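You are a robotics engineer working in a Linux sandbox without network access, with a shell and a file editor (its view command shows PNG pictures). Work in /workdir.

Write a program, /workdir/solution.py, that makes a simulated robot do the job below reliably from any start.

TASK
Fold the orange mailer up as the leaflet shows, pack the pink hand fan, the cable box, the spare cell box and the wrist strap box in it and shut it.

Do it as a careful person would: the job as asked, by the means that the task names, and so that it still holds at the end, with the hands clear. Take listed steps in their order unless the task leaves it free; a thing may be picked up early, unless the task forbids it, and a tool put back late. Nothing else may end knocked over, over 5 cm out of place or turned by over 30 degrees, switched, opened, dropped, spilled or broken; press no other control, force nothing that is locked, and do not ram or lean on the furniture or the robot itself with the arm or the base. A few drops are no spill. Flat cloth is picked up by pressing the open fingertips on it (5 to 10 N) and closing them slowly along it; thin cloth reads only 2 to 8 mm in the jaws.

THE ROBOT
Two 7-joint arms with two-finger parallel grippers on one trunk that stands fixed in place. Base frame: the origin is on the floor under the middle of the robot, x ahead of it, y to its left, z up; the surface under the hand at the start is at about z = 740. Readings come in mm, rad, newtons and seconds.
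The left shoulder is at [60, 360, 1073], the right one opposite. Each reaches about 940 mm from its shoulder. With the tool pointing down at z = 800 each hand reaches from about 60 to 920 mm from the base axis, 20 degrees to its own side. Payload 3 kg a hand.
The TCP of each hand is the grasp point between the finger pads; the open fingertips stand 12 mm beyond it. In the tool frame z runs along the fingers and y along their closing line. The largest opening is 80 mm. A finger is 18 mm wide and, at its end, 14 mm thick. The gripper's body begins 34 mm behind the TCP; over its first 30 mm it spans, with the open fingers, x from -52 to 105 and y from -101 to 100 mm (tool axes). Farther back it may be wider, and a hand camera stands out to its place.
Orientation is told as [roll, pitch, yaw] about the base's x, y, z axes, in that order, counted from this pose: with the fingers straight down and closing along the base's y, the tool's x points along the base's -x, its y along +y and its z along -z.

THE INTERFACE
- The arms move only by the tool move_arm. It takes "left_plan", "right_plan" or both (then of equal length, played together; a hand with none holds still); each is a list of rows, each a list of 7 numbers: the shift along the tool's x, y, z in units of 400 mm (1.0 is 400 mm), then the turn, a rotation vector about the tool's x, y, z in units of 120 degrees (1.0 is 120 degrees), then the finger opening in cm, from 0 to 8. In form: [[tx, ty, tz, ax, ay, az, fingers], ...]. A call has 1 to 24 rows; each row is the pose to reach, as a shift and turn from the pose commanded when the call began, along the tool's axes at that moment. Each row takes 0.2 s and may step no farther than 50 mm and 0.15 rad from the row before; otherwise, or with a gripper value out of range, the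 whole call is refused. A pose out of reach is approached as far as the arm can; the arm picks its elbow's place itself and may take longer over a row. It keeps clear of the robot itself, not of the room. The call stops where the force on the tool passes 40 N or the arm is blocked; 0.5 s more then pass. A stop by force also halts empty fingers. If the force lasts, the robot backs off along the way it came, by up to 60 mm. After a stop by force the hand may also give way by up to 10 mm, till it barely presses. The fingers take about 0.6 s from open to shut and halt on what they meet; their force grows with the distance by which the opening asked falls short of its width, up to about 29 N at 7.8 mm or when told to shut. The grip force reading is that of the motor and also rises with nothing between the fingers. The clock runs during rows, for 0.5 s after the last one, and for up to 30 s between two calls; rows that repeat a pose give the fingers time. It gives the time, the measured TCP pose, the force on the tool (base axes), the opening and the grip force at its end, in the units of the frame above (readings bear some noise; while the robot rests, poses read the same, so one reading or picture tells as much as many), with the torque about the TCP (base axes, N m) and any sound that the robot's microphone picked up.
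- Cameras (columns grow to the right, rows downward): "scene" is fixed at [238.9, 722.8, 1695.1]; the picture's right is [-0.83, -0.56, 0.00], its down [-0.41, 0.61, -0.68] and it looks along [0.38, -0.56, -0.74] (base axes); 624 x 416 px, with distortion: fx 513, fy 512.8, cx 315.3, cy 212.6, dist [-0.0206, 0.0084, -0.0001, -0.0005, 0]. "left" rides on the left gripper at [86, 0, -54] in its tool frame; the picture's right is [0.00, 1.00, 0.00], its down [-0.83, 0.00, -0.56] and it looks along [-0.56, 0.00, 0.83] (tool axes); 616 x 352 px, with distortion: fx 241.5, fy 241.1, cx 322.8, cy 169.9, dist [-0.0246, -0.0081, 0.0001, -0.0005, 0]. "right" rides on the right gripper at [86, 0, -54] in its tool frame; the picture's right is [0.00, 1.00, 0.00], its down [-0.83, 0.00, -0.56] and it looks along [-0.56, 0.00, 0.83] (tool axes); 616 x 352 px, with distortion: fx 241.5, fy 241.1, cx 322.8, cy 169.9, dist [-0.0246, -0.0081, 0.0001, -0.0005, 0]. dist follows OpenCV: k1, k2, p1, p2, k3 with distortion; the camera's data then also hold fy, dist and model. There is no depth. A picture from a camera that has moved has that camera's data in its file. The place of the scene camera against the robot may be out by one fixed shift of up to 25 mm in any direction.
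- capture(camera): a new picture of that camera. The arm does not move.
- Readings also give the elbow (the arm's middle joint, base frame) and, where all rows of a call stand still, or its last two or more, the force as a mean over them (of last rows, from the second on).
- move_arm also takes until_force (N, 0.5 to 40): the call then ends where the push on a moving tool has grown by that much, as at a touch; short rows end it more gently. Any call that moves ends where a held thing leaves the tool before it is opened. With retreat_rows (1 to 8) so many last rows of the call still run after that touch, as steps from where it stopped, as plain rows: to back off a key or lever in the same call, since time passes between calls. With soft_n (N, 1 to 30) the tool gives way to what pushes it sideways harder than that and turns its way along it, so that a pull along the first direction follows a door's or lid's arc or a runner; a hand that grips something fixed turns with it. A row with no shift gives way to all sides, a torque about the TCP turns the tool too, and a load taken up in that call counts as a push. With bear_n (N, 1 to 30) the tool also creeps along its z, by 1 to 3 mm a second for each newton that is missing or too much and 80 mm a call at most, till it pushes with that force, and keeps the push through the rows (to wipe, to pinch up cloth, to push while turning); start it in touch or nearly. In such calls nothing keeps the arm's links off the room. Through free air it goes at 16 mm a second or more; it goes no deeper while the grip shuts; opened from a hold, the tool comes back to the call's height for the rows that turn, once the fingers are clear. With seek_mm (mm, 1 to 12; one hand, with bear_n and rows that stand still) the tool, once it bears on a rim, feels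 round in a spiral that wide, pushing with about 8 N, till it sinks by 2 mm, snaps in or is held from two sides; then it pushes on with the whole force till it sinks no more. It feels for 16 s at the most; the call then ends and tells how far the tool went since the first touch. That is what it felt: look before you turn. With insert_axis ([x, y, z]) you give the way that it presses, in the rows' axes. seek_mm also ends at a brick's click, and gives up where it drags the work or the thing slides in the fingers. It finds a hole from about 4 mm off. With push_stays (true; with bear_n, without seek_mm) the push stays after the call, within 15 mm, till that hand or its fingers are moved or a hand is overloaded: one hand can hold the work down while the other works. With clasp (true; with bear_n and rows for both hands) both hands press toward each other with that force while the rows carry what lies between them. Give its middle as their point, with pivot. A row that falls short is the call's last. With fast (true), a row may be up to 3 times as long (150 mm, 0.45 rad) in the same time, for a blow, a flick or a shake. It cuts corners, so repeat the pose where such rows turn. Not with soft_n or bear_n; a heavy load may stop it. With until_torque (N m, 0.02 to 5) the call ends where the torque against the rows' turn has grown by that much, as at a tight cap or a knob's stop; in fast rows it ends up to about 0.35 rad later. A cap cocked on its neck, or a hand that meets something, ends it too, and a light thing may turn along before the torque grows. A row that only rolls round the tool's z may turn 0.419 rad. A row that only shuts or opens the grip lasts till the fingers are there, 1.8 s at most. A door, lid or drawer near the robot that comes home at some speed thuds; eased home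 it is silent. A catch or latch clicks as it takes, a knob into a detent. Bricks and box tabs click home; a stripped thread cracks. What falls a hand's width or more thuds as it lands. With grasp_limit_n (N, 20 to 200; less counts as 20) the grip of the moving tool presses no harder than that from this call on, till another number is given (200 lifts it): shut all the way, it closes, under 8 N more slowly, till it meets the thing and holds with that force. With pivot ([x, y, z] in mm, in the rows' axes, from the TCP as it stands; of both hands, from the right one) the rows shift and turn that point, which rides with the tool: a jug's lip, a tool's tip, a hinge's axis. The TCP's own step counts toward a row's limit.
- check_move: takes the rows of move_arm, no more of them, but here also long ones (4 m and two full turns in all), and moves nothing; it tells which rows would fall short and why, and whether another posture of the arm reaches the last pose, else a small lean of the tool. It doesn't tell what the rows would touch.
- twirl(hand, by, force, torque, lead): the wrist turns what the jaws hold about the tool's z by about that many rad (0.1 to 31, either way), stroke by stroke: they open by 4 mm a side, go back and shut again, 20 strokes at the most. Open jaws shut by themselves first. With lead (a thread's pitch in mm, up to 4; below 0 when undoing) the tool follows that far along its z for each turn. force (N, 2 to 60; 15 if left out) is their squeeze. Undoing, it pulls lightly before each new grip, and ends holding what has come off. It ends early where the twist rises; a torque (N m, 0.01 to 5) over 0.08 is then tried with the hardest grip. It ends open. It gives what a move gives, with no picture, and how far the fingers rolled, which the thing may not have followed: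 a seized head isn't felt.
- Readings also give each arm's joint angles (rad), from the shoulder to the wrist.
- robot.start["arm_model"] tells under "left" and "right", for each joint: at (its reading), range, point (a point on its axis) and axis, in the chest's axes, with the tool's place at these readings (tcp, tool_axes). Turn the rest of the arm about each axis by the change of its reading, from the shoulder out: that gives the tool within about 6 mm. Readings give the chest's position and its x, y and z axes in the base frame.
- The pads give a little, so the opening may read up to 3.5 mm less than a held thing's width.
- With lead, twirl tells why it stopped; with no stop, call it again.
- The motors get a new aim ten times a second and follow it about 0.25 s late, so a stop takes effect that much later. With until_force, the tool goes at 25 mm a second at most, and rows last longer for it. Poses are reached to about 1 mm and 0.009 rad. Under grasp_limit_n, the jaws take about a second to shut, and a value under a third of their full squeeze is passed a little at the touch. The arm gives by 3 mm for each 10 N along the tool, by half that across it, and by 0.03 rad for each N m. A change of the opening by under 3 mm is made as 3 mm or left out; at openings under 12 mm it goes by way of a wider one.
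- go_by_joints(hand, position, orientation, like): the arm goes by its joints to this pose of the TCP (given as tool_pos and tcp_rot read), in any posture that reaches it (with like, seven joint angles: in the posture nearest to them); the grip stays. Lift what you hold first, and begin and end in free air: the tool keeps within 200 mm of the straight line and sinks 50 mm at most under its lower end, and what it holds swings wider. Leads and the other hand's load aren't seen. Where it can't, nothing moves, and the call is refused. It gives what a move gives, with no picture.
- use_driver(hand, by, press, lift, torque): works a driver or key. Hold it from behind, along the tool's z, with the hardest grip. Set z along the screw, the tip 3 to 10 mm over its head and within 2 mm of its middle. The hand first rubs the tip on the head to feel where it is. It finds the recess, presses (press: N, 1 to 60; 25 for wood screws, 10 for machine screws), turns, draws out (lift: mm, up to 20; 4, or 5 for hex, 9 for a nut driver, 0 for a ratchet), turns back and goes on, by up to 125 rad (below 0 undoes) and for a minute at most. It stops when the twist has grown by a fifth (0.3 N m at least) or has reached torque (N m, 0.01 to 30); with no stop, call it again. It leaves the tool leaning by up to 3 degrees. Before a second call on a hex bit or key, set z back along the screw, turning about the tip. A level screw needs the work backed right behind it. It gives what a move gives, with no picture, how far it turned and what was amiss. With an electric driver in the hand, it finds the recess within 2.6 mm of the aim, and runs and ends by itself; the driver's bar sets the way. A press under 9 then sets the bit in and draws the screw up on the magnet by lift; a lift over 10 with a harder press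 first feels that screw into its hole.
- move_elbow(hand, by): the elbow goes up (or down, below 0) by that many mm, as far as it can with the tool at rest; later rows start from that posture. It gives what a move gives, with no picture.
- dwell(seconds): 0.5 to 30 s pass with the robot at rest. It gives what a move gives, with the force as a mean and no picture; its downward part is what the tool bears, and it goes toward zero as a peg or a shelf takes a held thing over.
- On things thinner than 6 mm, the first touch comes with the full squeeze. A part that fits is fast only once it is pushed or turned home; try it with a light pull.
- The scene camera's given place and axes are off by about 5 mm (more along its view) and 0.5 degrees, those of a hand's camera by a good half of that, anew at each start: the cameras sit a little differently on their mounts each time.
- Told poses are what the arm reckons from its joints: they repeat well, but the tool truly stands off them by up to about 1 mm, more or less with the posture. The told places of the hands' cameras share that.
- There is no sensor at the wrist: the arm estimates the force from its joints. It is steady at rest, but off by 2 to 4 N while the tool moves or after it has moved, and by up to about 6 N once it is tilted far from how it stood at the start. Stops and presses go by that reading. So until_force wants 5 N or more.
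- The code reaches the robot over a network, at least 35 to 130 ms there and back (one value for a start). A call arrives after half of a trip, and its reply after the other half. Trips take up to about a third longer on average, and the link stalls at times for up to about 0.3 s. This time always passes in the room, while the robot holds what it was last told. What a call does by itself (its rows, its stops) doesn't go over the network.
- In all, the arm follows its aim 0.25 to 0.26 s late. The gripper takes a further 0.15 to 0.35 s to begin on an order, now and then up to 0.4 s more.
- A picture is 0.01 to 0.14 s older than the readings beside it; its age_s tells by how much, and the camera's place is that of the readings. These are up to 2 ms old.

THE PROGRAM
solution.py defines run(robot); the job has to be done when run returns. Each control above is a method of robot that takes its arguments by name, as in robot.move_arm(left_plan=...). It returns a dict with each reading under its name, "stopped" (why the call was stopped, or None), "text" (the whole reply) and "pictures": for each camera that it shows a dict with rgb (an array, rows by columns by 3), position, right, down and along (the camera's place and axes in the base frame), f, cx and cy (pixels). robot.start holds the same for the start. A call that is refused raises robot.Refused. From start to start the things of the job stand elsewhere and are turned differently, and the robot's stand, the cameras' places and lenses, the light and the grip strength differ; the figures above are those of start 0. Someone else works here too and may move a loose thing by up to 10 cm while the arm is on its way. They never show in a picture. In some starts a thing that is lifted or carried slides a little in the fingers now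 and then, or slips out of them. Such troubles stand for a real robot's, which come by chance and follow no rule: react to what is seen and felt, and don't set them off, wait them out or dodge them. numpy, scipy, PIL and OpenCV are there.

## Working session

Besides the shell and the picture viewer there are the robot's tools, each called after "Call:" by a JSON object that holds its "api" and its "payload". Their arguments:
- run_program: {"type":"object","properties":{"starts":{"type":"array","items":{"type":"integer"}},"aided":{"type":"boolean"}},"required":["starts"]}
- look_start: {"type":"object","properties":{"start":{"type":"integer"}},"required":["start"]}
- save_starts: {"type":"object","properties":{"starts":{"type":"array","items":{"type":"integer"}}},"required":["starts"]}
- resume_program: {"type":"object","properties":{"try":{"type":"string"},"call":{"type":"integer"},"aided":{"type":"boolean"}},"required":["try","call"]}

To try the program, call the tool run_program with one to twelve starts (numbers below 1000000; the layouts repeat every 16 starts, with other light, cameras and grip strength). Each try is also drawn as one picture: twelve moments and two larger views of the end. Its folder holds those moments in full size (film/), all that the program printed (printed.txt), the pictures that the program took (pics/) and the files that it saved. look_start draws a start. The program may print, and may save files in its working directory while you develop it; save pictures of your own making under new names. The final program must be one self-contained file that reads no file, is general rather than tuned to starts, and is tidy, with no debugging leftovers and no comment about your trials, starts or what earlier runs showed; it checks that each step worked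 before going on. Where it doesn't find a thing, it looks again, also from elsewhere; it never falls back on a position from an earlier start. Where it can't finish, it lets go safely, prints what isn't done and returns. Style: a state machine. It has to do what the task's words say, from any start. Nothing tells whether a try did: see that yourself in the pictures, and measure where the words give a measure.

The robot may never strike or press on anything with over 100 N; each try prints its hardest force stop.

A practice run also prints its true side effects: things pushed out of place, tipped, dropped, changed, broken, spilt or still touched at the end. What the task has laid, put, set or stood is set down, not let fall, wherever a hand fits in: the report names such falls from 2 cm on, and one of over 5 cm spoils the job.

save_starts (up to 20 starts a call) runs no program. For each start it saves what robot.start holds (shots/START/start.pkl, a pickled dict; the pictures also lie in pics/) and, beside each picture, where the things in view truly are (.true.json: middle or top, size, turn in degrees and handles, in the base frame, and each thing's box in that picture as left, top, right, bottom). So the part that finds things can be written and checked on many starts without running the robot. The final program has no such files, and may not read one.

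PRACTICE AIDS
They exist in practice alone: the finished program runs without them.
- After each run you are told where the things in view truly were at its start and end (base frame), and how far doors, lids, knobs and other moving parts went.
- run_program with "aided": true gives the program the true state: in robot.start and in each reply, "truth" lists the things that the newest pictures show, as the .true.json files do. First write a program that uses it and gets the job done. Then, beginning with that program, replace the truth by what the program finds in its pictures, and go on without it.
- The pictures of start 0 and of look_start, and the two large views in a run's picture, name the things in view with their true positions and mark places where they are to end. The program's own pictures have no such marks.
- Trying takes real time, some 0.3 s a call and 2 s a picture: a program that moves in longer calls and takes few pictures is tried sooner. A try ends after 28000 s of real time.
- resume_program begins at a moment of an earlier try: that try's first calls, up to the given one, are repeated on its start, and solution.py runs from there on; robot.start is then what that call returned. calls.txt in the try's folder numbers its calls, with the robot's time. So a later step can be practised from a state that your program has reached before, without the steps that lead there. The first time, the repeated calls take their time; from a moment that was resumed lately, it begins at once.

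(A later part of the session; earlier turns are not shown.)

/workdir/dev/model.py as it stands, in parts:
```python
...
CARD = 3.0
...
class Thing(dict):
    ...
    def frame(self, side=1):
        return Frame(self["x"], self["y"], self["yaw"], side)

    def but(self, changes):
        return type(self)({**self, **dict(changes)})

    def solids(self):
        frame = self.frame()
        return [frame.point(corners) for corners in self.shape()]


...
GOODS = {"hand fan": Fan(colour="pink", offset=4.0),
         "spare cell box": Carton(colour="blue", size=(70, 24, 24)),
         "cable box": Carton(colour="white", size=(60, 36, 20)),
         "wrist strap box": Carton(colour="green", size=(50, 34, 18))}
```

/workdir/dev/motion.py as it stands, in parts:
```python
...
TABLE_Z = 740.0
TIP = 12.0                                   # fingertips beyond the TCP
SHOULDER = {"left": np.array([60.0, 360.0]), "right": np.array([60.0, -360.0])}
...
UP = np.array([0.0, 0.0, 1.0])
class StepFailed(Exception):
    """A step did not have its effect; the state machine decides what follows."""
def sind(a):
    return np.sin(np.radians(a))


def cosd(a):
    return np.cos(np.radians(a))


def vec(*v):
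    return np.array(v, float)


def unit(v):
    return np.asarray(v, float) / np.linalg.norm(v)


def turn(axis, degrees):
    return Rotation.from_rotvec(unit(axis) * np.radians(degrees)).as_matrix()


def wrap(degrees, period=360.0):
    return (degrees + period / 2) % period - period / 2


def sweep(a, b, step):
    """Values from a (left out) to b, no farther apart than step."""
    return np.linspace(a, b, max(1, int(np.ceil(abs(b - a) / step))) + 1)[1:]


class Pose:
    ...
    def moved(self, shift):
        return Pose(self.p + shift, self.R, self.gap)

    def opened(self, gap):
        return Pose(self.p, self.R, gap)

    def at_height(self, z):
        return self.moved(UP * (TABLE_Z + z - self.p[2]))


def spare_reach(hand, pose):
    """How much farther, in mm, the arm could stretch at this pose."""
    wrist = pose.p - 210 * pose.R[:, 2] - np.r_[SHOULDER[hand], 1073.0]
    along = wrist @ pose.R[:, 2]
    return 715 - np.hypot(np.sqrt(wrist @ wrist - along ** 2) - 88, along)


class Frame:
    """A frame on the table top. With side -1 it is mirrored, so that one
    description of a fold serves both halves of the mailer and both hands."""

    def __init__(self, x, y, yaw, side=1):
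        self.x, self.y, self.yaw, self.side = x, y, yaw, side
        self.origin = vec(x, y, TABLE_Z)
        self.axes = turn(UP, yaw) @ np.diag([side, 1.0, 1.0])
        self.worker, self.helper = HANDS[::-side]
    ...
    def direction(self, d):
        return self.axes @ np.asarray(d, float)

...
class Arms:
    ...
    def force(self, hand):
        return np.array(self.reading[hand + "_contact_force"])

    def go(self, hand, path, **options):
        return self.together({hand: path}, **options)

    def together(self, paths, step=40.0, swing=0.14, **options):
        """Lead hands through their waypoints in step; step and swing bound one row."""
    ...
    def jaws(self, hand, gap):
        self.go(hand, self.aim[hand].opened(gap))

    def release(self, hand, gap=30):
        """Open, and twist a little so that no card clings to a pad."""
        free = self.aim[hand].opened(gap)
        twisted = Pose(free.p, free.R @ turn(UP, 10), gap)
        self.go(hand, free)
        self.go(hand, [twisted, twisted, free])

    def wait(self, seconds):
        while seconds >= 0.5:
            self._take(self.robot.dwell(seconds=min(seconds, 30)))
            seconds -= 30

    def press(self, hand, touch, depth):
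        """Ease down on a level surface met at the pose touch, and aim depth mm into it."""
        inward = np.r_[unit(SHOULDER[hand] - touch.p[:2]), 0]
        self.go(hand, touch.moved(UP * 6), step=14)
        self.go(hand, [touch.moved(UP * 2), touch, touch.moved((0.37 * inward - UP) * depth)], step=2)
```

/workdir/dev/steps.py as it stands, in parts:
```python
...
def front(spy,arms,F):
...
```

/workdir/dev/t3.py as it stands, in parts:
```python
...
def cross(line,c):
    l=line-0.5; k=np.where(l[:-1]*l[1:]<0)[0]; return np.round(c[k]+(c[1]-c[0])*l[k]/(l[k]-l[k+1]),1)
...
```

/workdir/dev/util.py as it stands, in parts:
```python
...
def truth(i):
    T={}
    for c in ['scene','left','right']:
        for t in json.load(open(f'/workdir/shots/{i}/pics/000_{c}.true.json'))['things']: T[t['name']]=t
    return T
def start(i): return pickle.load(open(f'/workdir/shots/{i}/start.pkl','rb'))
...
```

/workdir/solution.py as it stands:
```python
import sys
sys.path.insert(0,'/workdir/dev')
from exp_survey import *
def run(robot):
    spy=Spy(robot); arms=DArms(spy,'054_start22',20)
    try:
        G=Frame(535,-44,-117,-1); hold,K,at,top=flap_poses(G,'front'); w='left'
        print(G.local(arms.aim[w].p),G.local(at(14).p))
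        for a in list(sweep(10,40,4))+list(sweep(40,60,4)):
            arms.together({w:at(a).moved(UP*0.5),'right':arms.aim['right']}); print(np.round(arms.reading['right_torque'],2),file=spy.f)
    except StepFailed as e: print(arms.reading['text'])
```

View /workdir/v/a.png

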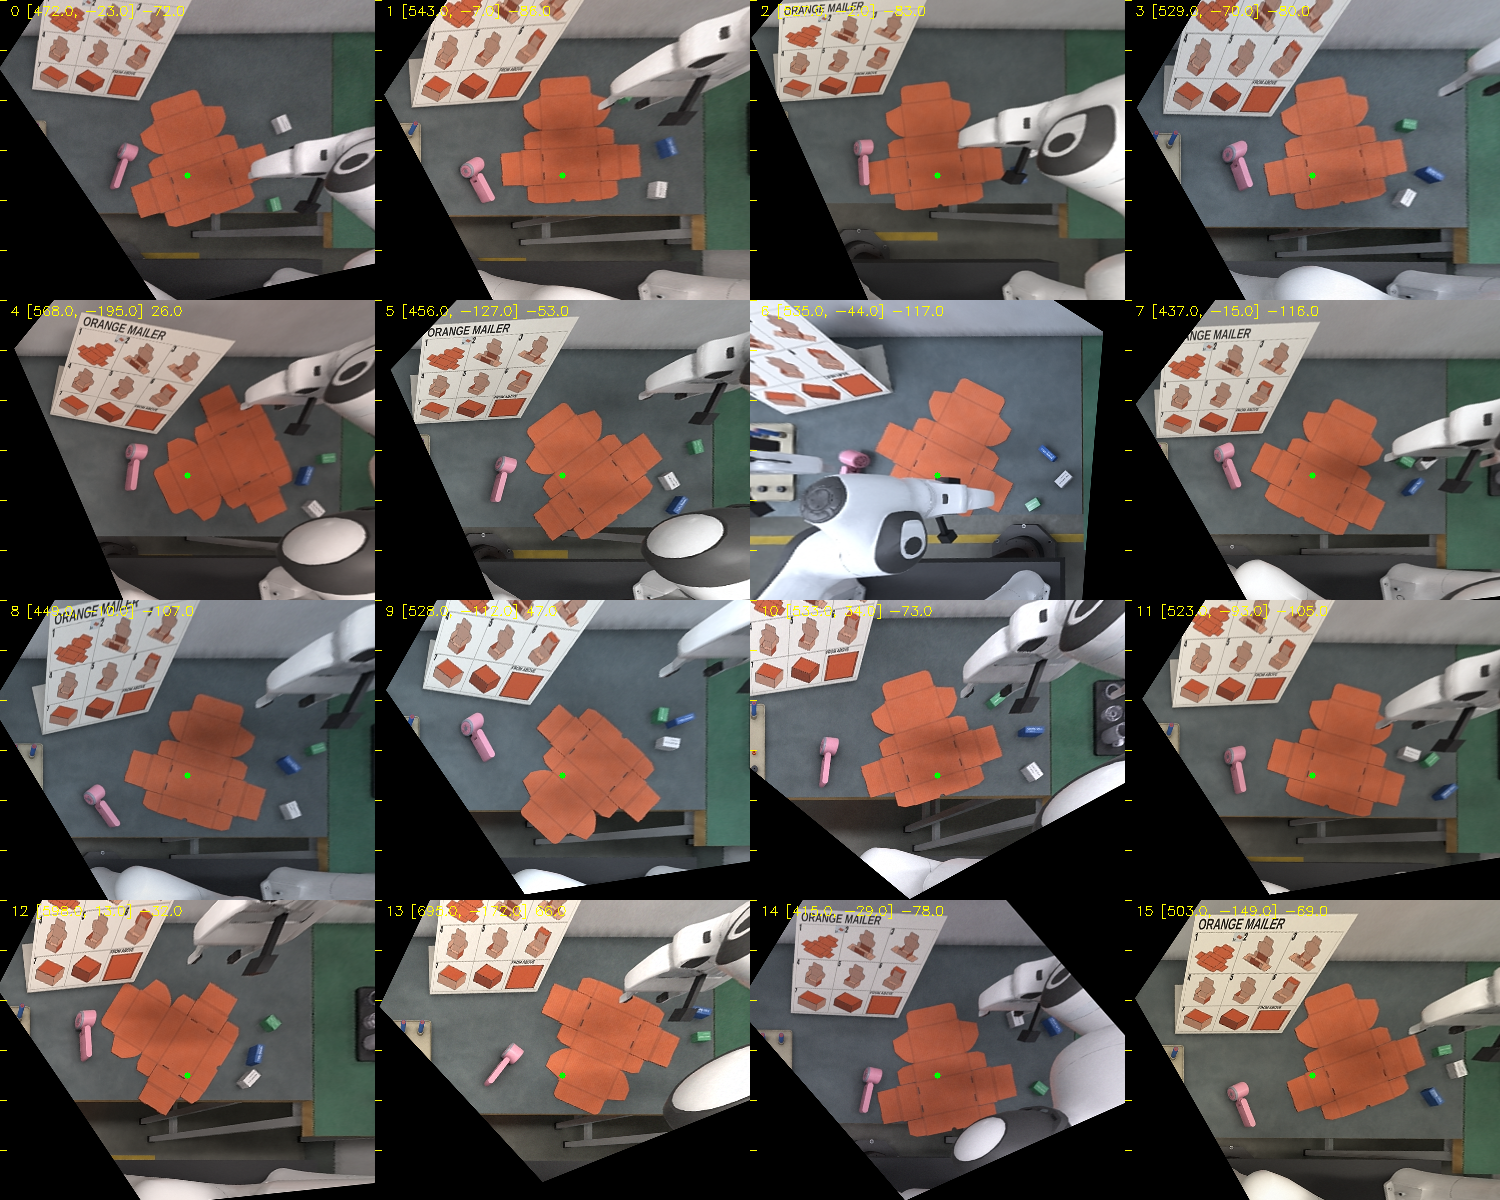

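```bash
cd /workdir; cat dev/exp_full2.py; cat runs/047_start1/solution.py; cut -c1-170 runs/041_start1/log.txt | head -48; cd dev; python - <<'E'
from util import *
s=start(0); im=s['pictures']['scene']['rgb'][125:395,0:270,::-1]
M=cv2.getRotationMatrix2D((135,135),-30,3.2); M[:,2]+=(300,170)
cv2.imwrite('/workdir/v/m.png',cv2.warpAffine(im,M,(860,600),flags=cv2.INTER_CUBIC))
from model import *
from scipy.spatial.distance import cdist
for i in range(16):
    T=truth(i); P={}
    for n,g in GOODS.items():
        if n in T:
            t=T[n]; c=g.but(dict(x=t['centre'][0],y=t['centre'][1],yaw=t['yaw'])).solids()[0][:4,:2]
            P[n]=np.vstack([np.linspace(c[k],c[k-1],20) for k in range(4)])
    N=list(P); print(i,[int(cdist(P[a],P[b]).min()) for k,a in enumerate(N) for b in N[:k]],end=' | ')
E
```

```text
import sys
sys.path.insert(0,'/workdir/dev')
from steps import *
def run(robot):
    spy=Spy(robot); arms=Arms(spy)
    try:
        tuck(spy,arms,look(spy),Frame(505,5,-90))
        ears(spy,arms,look(spy))
        side(spy,arms,look(spy),True)
        look(spy)
    except StepFailed as e: print(e)
import sys
sys.path.insert(0,'/workdir/dev')
from steps import *
def run(robot):
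    spy=Spy(robot); arms=DArms(spy,None,89)
    try:
        for sd in (1,-1):
            take_clamp(arms,look(spy).on(sd))
            if sd<0: ears(spy,arms,look(spy).on(sd))
            side(spy,arms,look(spy).on(sd))
            look(spy)
            if not arms.clicks: break
    except StepFailed as e: print(e)
0  l[-199.8,0.2,115.3]F[1,1,-1]g80 r[25.7,-69.7,120.2]F[0,1,0]g30 M[400,0,741]-105t0 F=85 Lfe=-6 Rfe=-6
2  l[-19.9,187.2,96.5]F[-1,1,-1]g80 r[19.3,364.2,51.3]F[-2,0,1]g50 
3  l[-19.9,187.6,22.6]F[-1,1,0]g80 
4  l[-19.8,187.0,17.3]F[0,5,20]g80  LOW10:cam
5 tuck r[18.2,364.7,18.5]F[-1,0,1]g50 
6  r[18.1,364.6,12.3]F[0,0,3]g50 
7  r[18.3,357.9,13.7]F[-3,8,0]g50 tuck=1
8  r[18.5,357.5,13.8]F[-3,11,0]g50 
9  r[20.0,357.2,13.5]F[-3,12,0]g50 M[400,1,741]-105t0 
10  r[16.6,357.0,17.9]F[1,13,1]g50 M[399,2,741]-106t0 tuck=7
11  r[15.6,267.4,56.9]F[-1,3,2]g50 tuck=119
12  l[-21.3,186.5,17.3]F[-1,1,22]g80 r[15.6,267.1,56.9]F[-2,3,3]g50 
13  r[14.6,327.2,54.0]F[0,0,0]g50 tuck=67
15  l[-300.6,-0.1,162.4]F[-1,0,0]g80 r[-16.1,285.9,109.8]F[0,1,1]g50 
16  r[-16.3,286.0,40.0]F[0,0,1]g50 
17  r[-15.5,286.0,40.5]F[0,0,3]g3 M[399,3,741]-106t0 tuck=79
18  r[-14.5,275.2,41.1]F[2,-2,2]g3 M[505,6,741]-90t0 F=84 tuck=94 REACH-2
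20  l[-185.2,0.9,67.4]F[0,0,-1]g60 M[504,6,741]-90t0 
21  l[-185.6,0.8,23.3]F[0,1,1]g60 
22  l[-185.7,0.2,16.9]F[3,1,29]g60 
23 back r[-14.2,-29.6,226.6]F[1,1,3]g3 B=113 lid=8 tuck=-29 REACH8
24  r[-13.6,-56.4,206.9]F[-1,2,3]g3 B=123 Lw=-6 tuck=-44
26  l[-185.7,0.2,16.9]F[3,1,30]g60 r[-13.6,-56.5,206.9]F[1,2,2]g3 
27  r[-14.2,162.2,233.5]F[1,2,4]g3 B=67 Lw=1 lid=2 tuck=2 REACH13
28  r[-14.3,162.0,232.0]F[0,1,1]g50 B=62 REACH11
29  r[-14.2,162.2,232.5]F[-1,1,0]g50  REACH10
30  r[45.2,241.1,235.6]F[0,1,0]g0  REACH21
32  r[45.3,-16.2,203.6]F[1,2,1]g79 B=120 Lw=0 lid=5 tuck=4
33  r[44.9,90.0,53.9]F[-1,2,4]g79 B=123 Lw=-1 lid=0
34  r[45.2,73.6,46.9]F[1,7,14]g78 B=141 Lbe=-7 Lw=-10 Rbe=-6 lid=-1
35  cap Lbe=-8 Rbe=-8
36  l[-185.7,0.2,16.9]F[3,1,29]g60 r[44.8,70.4,43.0]F[0,3,7]g78 B=146 Lbe=-24 Lw=-5 Rbe=-24
37  r[44.9,178.1,257.7]F[0,0,0]g79 B=138 Lbe=-11 Lw=0 lid=1
38  l[-297.8,-19.3,182.1]F[-1,1,0]g0 r[302.2,-17.4,181.8]F[-2,0,2]g0 M[504,8,741]-90t0 Lw=-2
39  cap Rbe=-11
40  l[-81.5,-69.6,56.4]F[0,0,0]g40 B=85
41  l[-81.5,-69.8,56.4]F[0,0,0]g14 
42  l[-80.9,-68.9,46.0]F[0,0,0]g14 
43  l[-80.9,-69.0,45.9]F[0,0,0]g3 B=84 F=90
44  l[-81.2,-69.2,45.9]F[2,-1,23]g3 
46 ear r[171.7,53.5,52.3]F[0,0,0]g80 
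47  r[63.6,24.3,54.7]F[1,0,0]g20 B=83 Rbe=137
48  l[-81.4,-69.5,44.6]F[2,-1,21]g3 r[63.6,24.3,54.9]F[0,0,0]g20 
49  r[109.9,10.5,53.3]F[-2,0,0]g44 B=81 Rbe=79
50  r[110.3,10.4,98.3]F[-2,0,0]g44 
52 ear r[160.9,-67.5,53.9]F[0,0,0]g36 
53  r[63.6,-24.4,55.2]F[0,2,0]g20 Rfe=139 HH8:block/body
54  l[-81.5,-69.7,43.8]F[1,0,18]g3 r[63.7,-24.4,55.1]F[0,1,1]g20 Rfe=138
0 [106, 110, 246] | 1 [99, 195, 325] | 2 [48, 137, 82] | 3 [82, 146, 227] | 4 [66, 45, 144] | 5 [40, 170, 116] | 6 [58, 150, 93] | 7 [44, 49, 20] | 8 [104, 78, 192] | 9 [46, 22, 58] | 10 [108, 130, 258] | 11 [156, 102, 28] | 12 [23, 81, 174] | 13 [256, 58, 157] | 14 [88, 186, 225] | 15 [104, 126, 36] | 
```

View /workdir/v/m.png

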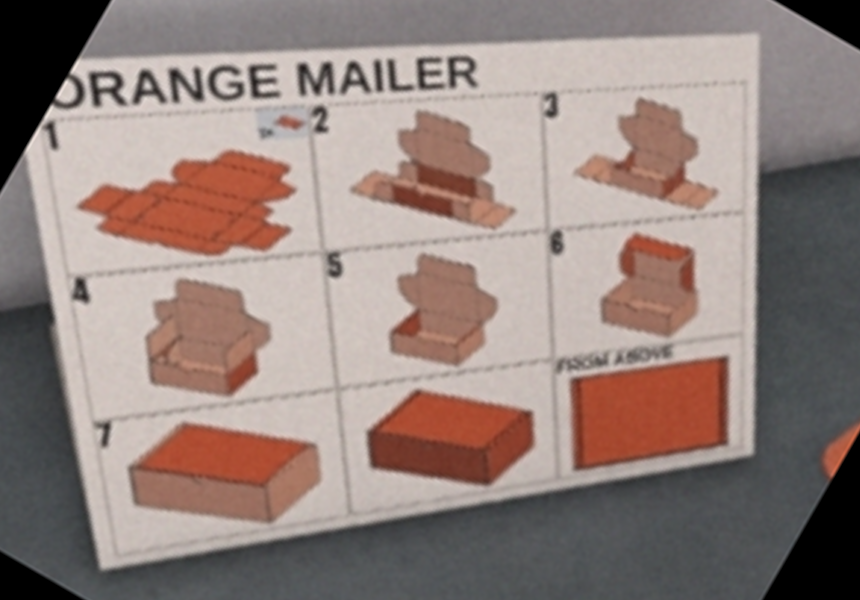

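```bash
cd /workdir
mkdir -p dev/old; cp dev/fold.py dev/old/fold_exp.py; mv dev/exp_*.py dev/fold_old.py dev/lib0.py dev/steps.py dev/old/
cat > dev/fold.py <<'E'
from model import *
# ---------------------------------------------------------------- folding
# Poses are given in the mailer's frame, mirrored so that X points to the working hand.
# Card springs back by almost half, so each crease is bent well past square and held.

OUT, REAR = vec(1, 0, 0), vec(0, 1, 0)
WALL, RIM = 76.5, 78.2                       # heights of the front and the side walls


def leaning(toward, degrees):
    """A finger direction, tipped from straight down."""
    return toward * sind(degrees) - UP * cosd(degrees)


def upright(frame, p, camera=-REAR, gap=80):
    return frame.pose(p, -UP, camera, gap)


def pin_pose(frame, spot, toward, gap):
    """Fingertips on the flat blank, the hand leaning away from the work."""
    return frame.pose((*spot, CARD + 9 * sind(21)), leaning(toward, 21), -toward, gap)


class Rake:
    """Both fingers side by side, swinging a panel about its crease with their flanks."""

    GAP = 50

    def __init__(self, frame, crease, inward, length):
        self.frame, self.crease, self.inward, self.length = frame, vec(*crease, 0), inward, length

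    def pose(self, u, z, lean=0.0, skew=0.0, roll=0.0):
        """The leading edge of the tips lies u inside the crease and z over the table."""
        Q = turn(UP, skew) @ turn(self.inward, -roll) @ turn(np.cross(self.inward, UP), lean)
        ahead = Q @ self.inward
        return self.frame.pose(self.crease + self.inward * u + UP * z - 9 * ahead, Q @ -UP, -ahead, self.GAP)

    def at(self, angle, lean, depth, push):
        """The pose that holds the panel at this angle, the tips depth mm past its free edge."""
        out, inner = vec(-cosd(angle), sind(angle)), vec(sind(angle), cosd(angle))
        edge = vec(0, CARD / 2) + out * self.length - inner * CARD / 2
        slope = min(lean, 90 - angle)
        return self.pose(*(edge + depth * vec(sind(slope), -cosd(slope)) + push * vec(cosd(lean), sind(lean))), lean)

    def hover(self, z):
        return self.pose(-self.length - 10, z)

    def walk_under(self, arms, push, lean):
        """Get the fingertips lower than the cut edge of a flat panel: one finger lifts the
        edge a little by friction, the other steps in beside it. Returns the shift felt."""
        hand, inward, u = self.frame.worker, self.frame.direction(self.inward), -self.length
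        skew, roll = np.degrees(vec(4.0, 7.0) / (self.GAP + 28))
        arms.go(hand, self.pose(u - 10, 6, 0, skew), step=20)
        idle = arms.force(hand)
        arms.go(hand, [self.pose(u - 10, z, 0, skew) for z in (2, -2)], step=1.2)
        over_table = (arms.force(hand) - idle)[2] > 1.5
        z = floor = arms.pose(hand).p[2] - TABLE_Z - TIP + 0.4 if over_table else 0.6
        arms.go(hand, [self.pose(u - 10, z, 0, skew), self.pose(u - 1, z, 0, skew)], step=2.5)
        u -= 1
        for _ in range(7):
            lack = push + (arms.force(hand) - idle) @ inward
            z -= arms.pose(hand).p[2] - TABLE_Z - TIP - floor
            if lack < 1.0:
                break
            u += min(3.0, lack / 2.2)
            arms.go(hand, self.pose(u, z, 0, skew), step=1.5)
        else:
            raise StepFailed("the fingers found no edge to push on")
        felt = (arms.pose(hand).p - self.pose(-self.length - 1.3, 0).p) @ inward
        arms.go(hand, [self.pose(u, z + 3.5, 0, skew, roll), self.pose(u + 2, z + 3.5, 0, 0, roll),
                       self.pose(u + 0.5, z + 3.5, 0, -skew, roll), self.pose(u + 3, z + 7.5, 0.85 * lean, -skew),
                       self.pose(u + 4, z + 7.5, lean)], step=2)
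        if (idle - arms.force(hand)) @ inward < 0.4 * push:
            raise StepFailed("the edge slipped off the fingers")
        return inward * felt + UP * floor


class Flap:
    """An end panel of the flat blank: it is raked upright and then serves as a handle."""

    def __init__(self, name, crease, length, inset, overbend, seconds, enough):
        self.name, self.crease, self.length, self.inset = name, crease, length, inset
        self.overbend, self.seconds, self.enough = overbend, seconds, enough
        self.inward = -np.sign(crease) * REAR

    def rake(self, frame):
        return Rake(frame, (12, self.crease), self.inward, self.length)

    def raked(self, frame, angle, slack=0.0):
        return self.rake(frame).at(angle, np.interp(angle, [10, 40, 80], [8, 16, 18]),
                                   np.interp(angle, [10, 45, 80], [5, 6, 13]), np.interp(angle, [10, 30], [5, 3]) - slack)

    def pinned(self, frame):
        return pin_pose(frame, (-12, self.crease + self.inward[1] * self.inset), -self.inward, 80)

    def handle(self, frame, camera, angle=93, gap=0):
        rising = UP * sind(angle) - self.inward * cosd(angle)
        return frame.pose(vec(25, self.crease, CARD / 2) + (self.length - 41) * rising, -rising, camera * OUT, gap)

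    def fold(self, scene, frame):
        arms, worker, helper = scene.arms, frame.worker, frame.helper
        rake, pin, angle = self.rake(frame), self.pinned(frame), scene.mailer[self.name]
        start = rake.hover(0) if angle < 10 else self.raked(frame, angle, slack=20)
        arms.together({helper: [pin.at_height(130), pin.at_height(45)], worker: [start.at_height(130), start.moved(40 * UP)]})
        scene.confirm(worker)
        arms.press(helper, pin, 11)
        if angle < 10:
            felt = rake.walk_under(arms, push=12, lean=8)
        else:
            felt = np.zeros(3)
            arms.go(worker, start, step=10)
        angles = [a for a in (*sweep(10, 45, 4), *sweep(45, self.overbend, 7)) if a > angle]
        arms.go(worker, [self.raked(frame, a).moved(felt) for a in angles], step=10)
        arms.wait(self.seconds)
        arms.go(worker, [self.raked(frame, a).moved(felt) for a in sweep(self.overbend, 52, 9)])
        arms.rise(130)


FLAPS = (Flap("front", crease=-69, length=75.6, inset=115, overbend=148, seconds=12, enough=76),
         Flap("tuck", crease=278.7, length=68.6, inset=87, overbend=122, seconds=3, enough=52))


def slide(scene, flap, camera, frames):
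    """Draw the mailer over the table by a raised flap."""
    arms, hand = scene.arms, frames[0].worker
    grip = flap.handle(frames[0], camera, max(scene.mailer[flap.name], 82), 70)
    arms.go(hand, [grip.at_height(170), grip.at_height(105)])
    scene.confirm(hand)
    arms.go(hand, grip, step=10)
    arms.jaws(hand, 0)
    if not 1.5 < arms.gap(hand) < 6:
        raise StepFailed("the flap is not in the jaws")
    arms.go(hand, [flap.handle(frame, camera) for frame in frames], step=12, swing=0.06)
    scene.mailer.update(x=frames[-1].x, y=frames[-1].y, yaw=frames[-1].yaw)
    arms.release(hand, 70)
    arms.go(hand, arms.aim[hand].at_height(170), step=25)


def tuck_grip(frame, angle, tuck, gap=0):
    """The hold on the tuck with back wall and lid at one angle; tuck counts from the table."""
    rising = vec(0, cosd(tuck), sind(tuck))
    return frame.pose(vec(-15, 69 + 209.4 * cosd(angle), CARD / 2 + 209.4 * sind(angle)) + 27 * rising, -rising, OUT, gap)


def fold_back_wall(scene, frame):
    """Lift back wall and lid by the tuck, then push them over from behind."""
    arms, worker, helper = scene.arms, frame.worker, frame.helper

    def behind(radius, angle, gap, lean):
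        spot = vec(45, 69, CARD / 2) + turn(OUT, angle) @ vec(0, radius, -CARD / 2)
        return frame.pose(spot, leaning(-REAR, lean), OUT, gap, across=14 + gap / 2)

    def at_root(angle):
        return behind(66, angle, 80, np.interp(angle, [125, 150], [16, 8]))

    pin = pin_pose(frame, (-181, 0), OUT, 60)
    arms.go(helper, [pin.moved(frame.direction((-70, 0, 90))), pin.at_height(40)])
    scene.confirm(helper)
    arms.press(helper, pin, 9)
    angle = scene.mailer["back"]
    if angle < 35:
        grip = tuck_grip(frame, angle, 97, 80)
        arms.go(worker, grip.moved(75 * UP))
        arms.go(worker, grip, step=10)
        arms.jaws(worker, 0)
        if not 1.5 < arms.gap(worker) < 6:
            raise StepFailed("the tuck is not in the jaws")
        arms.go(worker, [tuck_grip(frame, a, np.interp(a, [0, 60, 128], [97, 120, 86])) for a in sweep(angle, 128, 5)])
        arms.wait(3)
        arms.go(worker, [tuck_grip(frame, a, np.interp(a, [68, 100, 128], [70, 98, 86])) for a in sweep(128, 68, 5)])
        arms.release(worker, 50)
        scene.mailer.update(back=62, tuck=2)
        angle = 62
        arms.go(worker, upright(frame, (0, 203, 263), OUT, 50))
    arms.go(worker, [behind(305, angle - 4.5, 0, 0), behind(270, angle - 7, 0, 0)])
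    arms.go(worker, [behind(np.interp(a, [60, 110], [258, 250]), a, np.interp(a, [70, 120], [0, 80]),
                            np.interp(a, [60, 125], [0, 16])) for a in sweep(angle - 7, 125, 6)])
    arms.go(worker, [behind(r, 125, 80, 16) for r in sweep(250, 66, 20)] + [at_root(a) for a in sweep(125, 151, 3)])
    arms.wait(12)
    arms.go(worker, [at_root(a) for a in sweep(151, 125, 5)] + [behind(r, 125, 80, 16) for r in sweep(66, 250, 25)]
            + [behind(250, a, 80, np.interp(a, [90, 125], [0, 16])) for a in sweep(125, 78, 6)])
    arms.together({worker: [arms.aim[worker].moved(60 * UP), upright(frame, (250, 60, 300), OUT)],
                   helper: [pin.moved(frame.direction((-20, 0, 30))), pin.moved(frame.direction((-90, 0, 110)))]})


def clamp_pose(frame, lift, gap):
    """The helper's hold on the front wall: in the jaws, its top edge under the palm."""
    return frame.pose((-80, -69, WALL - 43.5 + lift), leaning(OUT, 6), -OUT, gap)


def take_clamp(scene, frame):
    arms, helper = scene.arms, frame.helper
    arms.go(helper, [upright(frame, (-240, -75, 170), -OUT, 50), clamp_pose(frame, 70, 50)])
    scene.confirm(frame.worker)
    arms.go(helper, clamp_pose(frame, 12, 50), step=12)
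    arms.jaws(helper, 14)
    arms.go(helper, clamp_pose(frame, 1, 14), step=3)
    arms.jaws(helper, 0)
    if not 1.5 < arms.gap(helper) < 6:
        raise StepFailed("the front wall is not in the jaws")
    arms.bear_down(helper, clamp_pose(frame, 0, 0), 9)


def drop_clamp(arms, frame):
    arms.jaws(frame.helper, 30)
    arms.go(frame.helper, clamp_pose(frame, 6, 30))
    arms.release(frame.helper)
    arms.go(frame.helper, [clamp_pose(frame, 70, 30), upright(frame, (-240, -75, 170), -OUT, 30)])


def ear_pose(frame, end, angle, slack=0.0):
    """The inner face of one finger on an ear; end is 1 for the back ear and -1 for the front."""
    def along(a):
        return vec(cosd(a), -end * sind(a), 0)

    heading = np.clip(angle, 0 if end > 0 else 35, 90)
    lean = np.interp(angle, [0, 20, 45], [27, 22, 10]) if end > 0 else 0
    gap = np.interp(angle, [40, 90], [80 if end > 0 else 36, 20])
    radius = np.interp(angle, [0, 35, 90, 125], [47 if end > 0 else 54, 47, 46, 53])
    Q = turn(REAR, np.interp(angle, [80, 120], [0, 10]))
    spot = vec(110, end * 71, 42) + radius * along(angle) + (CARD / 2 + slack) * along(angle - 90) + 9 * along(heading)
    return frame.pose(spot - gap / 2 * Q @ along(heading - 90), Q @ leaning(-along(heading), lean), end * along(heading), gap)


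def fold_ears(scene, frame):
    """Turn the two ears of one side in, the back one first."""
    arms, worker = scene.arms, frame.worker
    take_clamp(scene, frame)
    for end, slack, approach in ((1, 20, [(40, 0, 60), (40, 0, 0)]), (-1, 16, [(0, 0, 45)])):
        start = ear_pose(frame, end, 0, slack)
        arms.go(worker, [start.moved(frame.direction(shift)) for shift in approach] + [start], step=25)
        arms.go(worker, [ear_pose(frame, end, a) for a in sweep(-5, 138, 8)])
        arms.wait(5)
        arms.go(worker, [ear_pose(frame, end, a) for a in sweep(138, 70, 10)] + [ear_pose(frame, end, 70).moved(45 * UP)])
    arms.go(worker, upright(frame, (240, -60, 130), gap=30))
    drop_clamp(arms, frame)


def fold_side(scene, frame):
    """Raise a side wall, roll it over the ears and press its tabs home. Tells whether they clicked."""
    arms, worker = scene.arms, frame.worker
    rake = Rake(frame, (113.2, 0), -OUT, 155)

    def raked(angle):
        return rake.at(angle, np.interp(angle, [4, 15, 30], [10, 24, 30]), np.interp(angle, [4, 20], [5, 16]), 4)

    def hand(x, z, gap, roll=0.0, pitch=5.0):
        """The inner corner of the outer fingertip lies at x, z."""
        Q = turn(OUT, pitch) @ turn(REAR, roll)
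        return frame.pose(vec(x, 0, z) - Q @ OUT * gap / 2, Q @ -UP, Q @ -REAR, gap)

    def raising(angle):
        return hand(113.2 + 151 * cosd(angle) - np.interp(angle, [20, 80], [5, 2]), 151 * sind(angle) - 20.5,
                    np.interp(angle, [30, 70], [80, 45]), np.interp(angle, [20, 80], [14, 10]), np.interp(angle, [20, 80], [0, 5]))

    def on_inner_wall(bend, distance):
        rim = vec(113.2 - 6.6 * sind(bend / 2), 76.7 + 6.6 * cosd(bend / 2))
        return rim + distance * vec(-sind(bend), cosd(bend)) + CARD / 2 * vec(cosd(bend), sind(bend))

    def astride(inner_x, z, outer_x, roll):
        gap = (outer_x - inner_x) / cosd(roll)
        return hand(outer_x, z - gap * sind(roll), gap, roll)

    def rolling(bend):
        distance = min(np.interp(bend, [80, 130], [52, 62]), 41 / max(sind(bend - 90), 0.1))
        return astride(*on_inner_wall(bend, distance), np.interp(bend, [78, 95, 110], [134, 130, 115.5]),
                       np.interp(bend, [100, 135], [10, 0]))

    def rock(z):
        """Rocking lets the pinched wall slide between the pads."""
        arms.go(worker, [hand(114.5, z + 0.38 * (pitch - 5), 8.8, 0, pitch) for pitch in (10, 0, 5)], swing=0.045)

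    take_clamp(scene, frame)
    angle = scene.mailer["outer", frame.side]
    if angle < 15:
        arms.go(worker, rake.hover(40))
        felt = rake.walk_under(arms, push=6, lean=10)
        arms.go(worker, [raked(a).moved(felt) for a in (*sweep(4, 24, 2.5), *sweep(24, 58, 5))])
        arms.wait(2)
        arms.go(worker, [raked(a).moved(felt) for a in sweep(58, 15, 8)] + [rake.pose(-175, 40), rake.pose(-175, 100)])
    arms.go(worker, [hand(285, 100, 80, 14, 0), hand(285, 35, 80, 14, 0)])
    arms.go(worker, [raising(a) for a in sweep(20, 95, 5)])
    arms.go(worker, [hand(*on_inner_wall(bend, 44), 34, 10) for bend in sweep(15, 88, 7)])
    x, z = on_inner_wall(88, 44)
    arms.go(worker, hand(x, z, 0, 10))
    arms.go(worker, [astride(x + 3 + t * (54 - x), z + 16, x + 3 + t * (131 - x), 10) for t in np.linspace(0, 1, 7)])
    arms.go(worker, [rolling(bend) for bend in sweep(76, 136, 4)])
    arms.go(worker, [rolling(bend) for bend in sweep(136, 156, 2.5)])
    arms.go(worker, hand(115, 38, 18), step=3)
    clicks = arms.clicks
    for _ in range(4):
        rock(39)
        if arms.gap(worker) < 10.5:
            break
    arms.go(worker, hand(114.5, 26.5, 8.8), step=1.5)
    for _ in range(6):
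        rock(26.5)
        if arms.clicks > clicks:
            break
    arms.jaws(worker, 14)
    arms.go(worker, hand(114.5, 25, 8.8).opened(14), step=1)
    arms.go(worker, hand(114.7, 40, 7.5).opened(36), step=5)
    arms.release(worker, 36)
    arms.go(worker, [arms.aim[worker].moved(70 * UP), upright(frame, (280, -30, 150), gap=36)])
    drop_clamp(arms, frame)
    return arms.clicks > clicks


def fold_wing(scene, frame):
    """Poke a wing of the upright lid forward while the helper's palm holds the box down."""
    arms, worker, helper = scene.arms, frame.worker, frame.helper

    def poking(angle, slack=0.0):
        x = 102.3 + 48 * cosd(angle) + CARD / 2 * sind(angle)
        y = 69 - 48 * sind(angle) + CARD / 2 * cosd(angle) + slack + np.interp(angle, [80, 100], [14, 0])
        gap = max(0, 73 - y)
        return frame.pose((x, y + gap / 2, 157), leaning(-OUT, 78), -UP, gap)

    out, aside = frame.direction(OUT), upright(frame, (280, 0, 170), OUT, 0)
    way = [upright(frame, p) for p in ((-290, -50, 130), (-2, -87, WALL + 29), (-2, -84, WALL - 31))]
    arms.together({helper: way[:2], worker: [aside, poking(0, 18).moved(50 * out)]})
    scene.confirm(helper)
    arms.together({helper: way[2], worker: poking(0, 18)}, step=15)
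    arms.press(helper, upright(frame, (-2, -81, WALL - 46)), 10)
    arms.go(worker, [poking(a) for a in sweep(-5, 146, 6)])
    arms.wait(10)
    arms.go(worker, [poking(a) for a in sweep(146, 100, 10)] + [poking(100).moved(100 * out)])
    arms.together({worker: aside, helper: way[1::-1]})


def shut_lid(scene, frame):
    """Crease the tuck, lower the lid, steer the tuck in behind the front wall and press the lid home."""
    arms, worker, helper = scene.arms, frame.worker, frame.helper

    def ray(slope):
        return vec(0, -cosd(slope), sind(slope))

    def ridge(slope):
        return vec(-25, 69, WALL) + 134.7 * ray(slope)

    def fork(tuck, gap, radius=27):
        return frame.pose(ridge(slope) + radius * ray(slope - tuck), -ray(slope - tuck), OUT, gap)

    def lowering(slope):
        spot = ridge(slope) - np.interp(slope, [30, 80], [21, 12]) * ray(slope) + CARD / 2 * ray(slope + 90)
        return frame.pose(spot, leaning(-REAR, np.interp(slope, [30, 80], [30, 8])), OUT, 0, across=14)

    def astride(slope, tuck, gap=None):
        """One fingertip on the lid and the other on the tuck."""
        on_lid = ridge(slope) - 35 * ray(slope) + CARD / 2 * ray(slope + 90)
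        span = ridge(slope) + 44 * ray(slope - tuck) + CARD / 2 * ray(slope - tuck + 90) - on_lid
        gap = gap or np.linalg.norm(span)
        return frame.pose(on_lid, np.cross(OUT, span), OUT, gap, across=-gap / 2)

    slope, tuck = 90 - scene.mailer["lid"], scene.mailer["tuck"]
    hold = frame.pose((-109, -5, RIM + 8.8), leaning(OUT, 78), UP, 80)
    way = [upright(frame, (-300, -20, 200)), upright(frame, (-280, 0, 170), OUT), hold.moved(frame.direction((-60, 0, 40)))]
    arms.go(helper, way)
    scene.confirm(worker)
    arms.go(helper, [hold.moved(frame.direction((-20, 0, 15))), hold.moved(12 * UP)], step=15)
    arms.press(helper, hold, 10)
    if slope > 70:
        arms.go(worker, [upright(frame, (260, 60, 315), OUT), fork(tuck, 80, 95)])
        arms.go(worker, fork(tuck, 80), step=15)
        arms.jaws(worker, 5)
        arms.go(worker, [fork(a, 5) for a in sweep(tuck, 100, 5)])
        arms.wait(8)
        arms.go(worker, [fork(a, 5) for a in sweep(100, 58, 7)])
        arms.jaws(worker, 30)
        arms.go(worker, [fork(58, 30, 90), fork(20, 30, 90)])
    arms.go(worker, [lowering(slope + 10).moved(40 * UP), lowering(slope + 10)])
    arms.go(worker, [lowering(a) for a in sweep(slope + 10, 30, 4)])
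    arms.jaws(worker, 78)
    arms.go(worker, [astride(30, 0, 78), astride(35, 40)], step=12)
    arms.go(worker, [astride(35, a) for a in sweep(40, 112, 4.5)])
    arms.go(worker, [astride(a, 112) for a in sweep(35, 25, 1.5)])
    arms.go(worker, [astride(24, a) for a in sweep(112, 50, 8)])
    arms.go(worker, [astride(a, 2 * a, 70) for a in sweep(24, 1, 1.5)])
    arms.go(worker, arms.aim[worker].moved(-9 * UP), step=1.5)
    arms.wait(12)
    arms.go(worker, arms.aim[worker].moved(30 * UP), step=5)
    arms.together({worker: arms.aim[worker].moved(80 * UP), helper: way[::-1]})
E
python - <<'E'
import re
p='/workdir/dev/motion.py'; s=open(p).read()
s=s.replace('''        inward = np.r_[unit(SHOULDER[hand] - touch.p[:2]), 0]
        self.go(hand, touch.moved(UP * 6), step=14)
        self.go(hand, [touch.moved(UP * 2), touch, touch.moved((0.37 * inward - UP) * depth)], step=2)
''','''        self.go(hand, touch.moved(6 * UP), step=14)
        self.bear_down(hand, touch, depth)

    def bear_down(self, hand, touch, depth):
        """The arm gives way outward as it presses, so its aim is also drawn toward the shoulder."""
        inward = np.r_[unit(SHOULDER[hand] - touch.p[:2]), 0]
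        self.go(hand, [touch, touch.moved((0.37 * inward - UP) * depth)], step=2)

    def rise(self, height):
        self.together({hand: aim.at_height(max(height, aim.p[2] - TABLE_Z)) for hand, aim in self.aim.items()}, step=25)
''')
s=s.replace('''class Frame:''','''def comfortable(hand, pose, spare):
    """Whether a pose with the fingers roughly down leaves the arm stretch, room and wrist twist."""
    mirror = 1 if hand == "right" else -1
    wrist = (pose.p - 210 * pose.R[:, 2])[:2] - SHOULDER[hand]
    bearing = mirror * np.degrees(np.arctan2(wrist[1], wrist[0]))
    yaw = 90 + wrap(mirror * np.degrees(np.arctan2(-pose.R[1, 0], -pose.R[0, 0])) - 90)
    return (spare_reach(hand, pose) > spare and np.linalg.norm(wrist) > 270 + spare and wrist[0] > 170 + spare
            and -80 < yaw < 260 and -105 < yaw - bearing < 195)


class Frame:''')
open(p,'w').write(s)
E
cut -c1-150 runs/051_start1/log.txt | head -60
```

```text
0  l[-300.9,-19.5,181.7]F[0,0,-1]g0 r[300.1,-18.5,182.1]F[-1,1,0]g0 M[503,10,741]-90t0 Lbe=90 Lin=90 Lout=90 Ltop=89 Lw=-3 Rbe=90 Rin=92 Rout=90 Rtop=
2 fan l[-354.0,-46.0,129.7]F[0,0,-1]g60 
3  l[-353.9,-46.1,42.6]F[-1,0,0]g60 
4  l[-354.0,-46.2,42.8]F[0,0,0]g21 
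5  l[-196.0,-57.0,150.4]F[0,0,-2]g21 F=90
6  l[-14.3,-25.2,141.6]F[0,0,-2]g21 B=89 tuck=4
7  l[-14.0,-23.8,101.8]F[0,0,-2]g21 
8  l[-14.0,-23.9,76.9]F[-1,1,0]g21  lJ1=2.76
9  l[-13.9,-23.9,67.4]F[0,1,-2]g21  lJ1=2.74
10  l[-14.1,-24.0,59.9]F[0,1,-2]g21  lJ1=2.75
11  l[-14.1,-24.0,59.9]F[0,1,0]g26  lJ1=2.75
12  l[-14.1,-24.0,59.9]F[0,1,0]g26 r[300.3,-18.6,182.0]F[-1,0,1]g0  lJ1=2.75
13  l[-14.4,-24.2,81.8]F[1,0,-2]g26 
14  l[-301.1,-20.0,181.6]F[0,0,-1]g0 
16  r[-14.5,-51.4,131.3]F[2,0,1]g50  rJ1=2.77
18  r[-14.8,-51.9,48.0]F[-1,0,1]g50  rJ1=2.83
19  r[-14.2,12.3,48.0]F[-1,0,0]g50  rJ1=2.82
20  r[-14.6,-9.4,141.8]F[-1,1,1]g50 
22 box r[372.5,99.6,119.3]F[-1,1,1]g70 
23  r[372.4,99.7,19.5]F[-2,0,1]g70 
24  r[372.4,99.7,19.7]F[-1,0,1]g24 
25  r[86.0,-27.6,122.8]F[1,1,0]g24 
26  r[-61.5,-20.6,120.3]F[-1,1,-1]g24 
27  r[-61.4,-21.1,51.7]F[-1,1,0]g24 
28  r[-61.1,-20.6,26.4]F[0,1,0]g24  rJ1=2.76
29  r[-61.1,-20.6,26.5]F[0,1,1]g31  rJ1=2.76
30  r[-51.4,-20.4,49.6]F[-2,1,0]g31 
31  r[-61.2,-21.0,130.4]F[-1,1,0]g31 
33 box r[338.6,-63.6,119.9]F[-1,0,0]g70 
34  r[338.7,-63.5,19.9]F[-1,0,2]g70 
35  r[338.8,-63.5,20.0]F[-1,0,1]g35 
36  r[-10.8,-24.0,121.1]F[-1,0,0]g35 
37  r[-9.8,-24.2,51.2]F[0,1,1]g35 
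38  r[-10.3,-23.0,29.6]F[0,0,8]g35 
39  r[-10.5,-23.1,29.6]F[-2,1,1]g43 
40  r[-5.6,-23.3,51.1]F[-1,1,0]g43 
41  r[-10.2,-23.4,131.6]F[-1,0,0]g43 
42  cap Rfe=90
43 box r[249.2,307.9,121.1]F[0,0,0]g70 
44  r[215.1,307.7,119.5]F[-1,0,0]g70  rJ1=2.75
45  r[215.6,307.4,18.3]F[-1,1,0]g70  rJ1=2.80
46  r[215.6,307.5,18.5]F[-1,0,0]g33  rJ1=2.80
47  r[330.6,10.4,126.9]F[0,0,1]g33 
48  r[44.7,-29.0,121.2]F[-1,1,1]g33 
49  r[44.1,-28.9,51.5]F[-1,1,1]g33  rJ1=2.82
50  r[44.7,-28.9,26.5]F[-1,0,0]g33  rJ1=2.82
51  r[44.8,-28.9,26.5]F[-1,0,1]g41  rJ1=2.82
52  r[37.1,-28.4,50.8]F[0,1,0]g41  rJ1=2.81
53  r[44.8,-28.8,131.2]F[-1,0,0]g41 
55  r[0.5,-9.3,151.7]F[-1,0,0]g80 
57  r[301.2,-19.9,182.3]F[-1,0,1]g0 
59 wing l[-163.8,102.8,158.8]F[0,0,1]g0 r[2.5,-83.9,56.5]F[-1,0,0]g80 
60  r[2.8,-80.6,48.1]F[-1,0,2]g80 
61  r[2.7,-81.9,42.1]F[0,1,26]g80 
62  l[-152.0,61.8,159.5]F[-3,2,-1]g23 M[503,10,743]-90t1 B=91 Lw=26 lid=6
63  l[-117.8,51.0,158.9]F[-3,3,-1]g44 M[503,10,744]-90t2 Lw=89 lid=5
64  l[-76.2,57.1,159.7]F[-1,0,2]g32 M[503,10,741]-90t0 B=90 Lw=144 lid=-2
66  l[-76.2,56.6,160.2]F[-1,1,1]g32 r[2.8,-82.4,41.9]F[0,1,26]g80 
67  l[-208.2,46.7,159.7]F[1,1,1]g51 Lw=82
68  l[-301.4,-20.2,181.4]F[0,0,-1]g0 r[301.2,-89.3,132.0]F[-1,0,-1]g0 
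```

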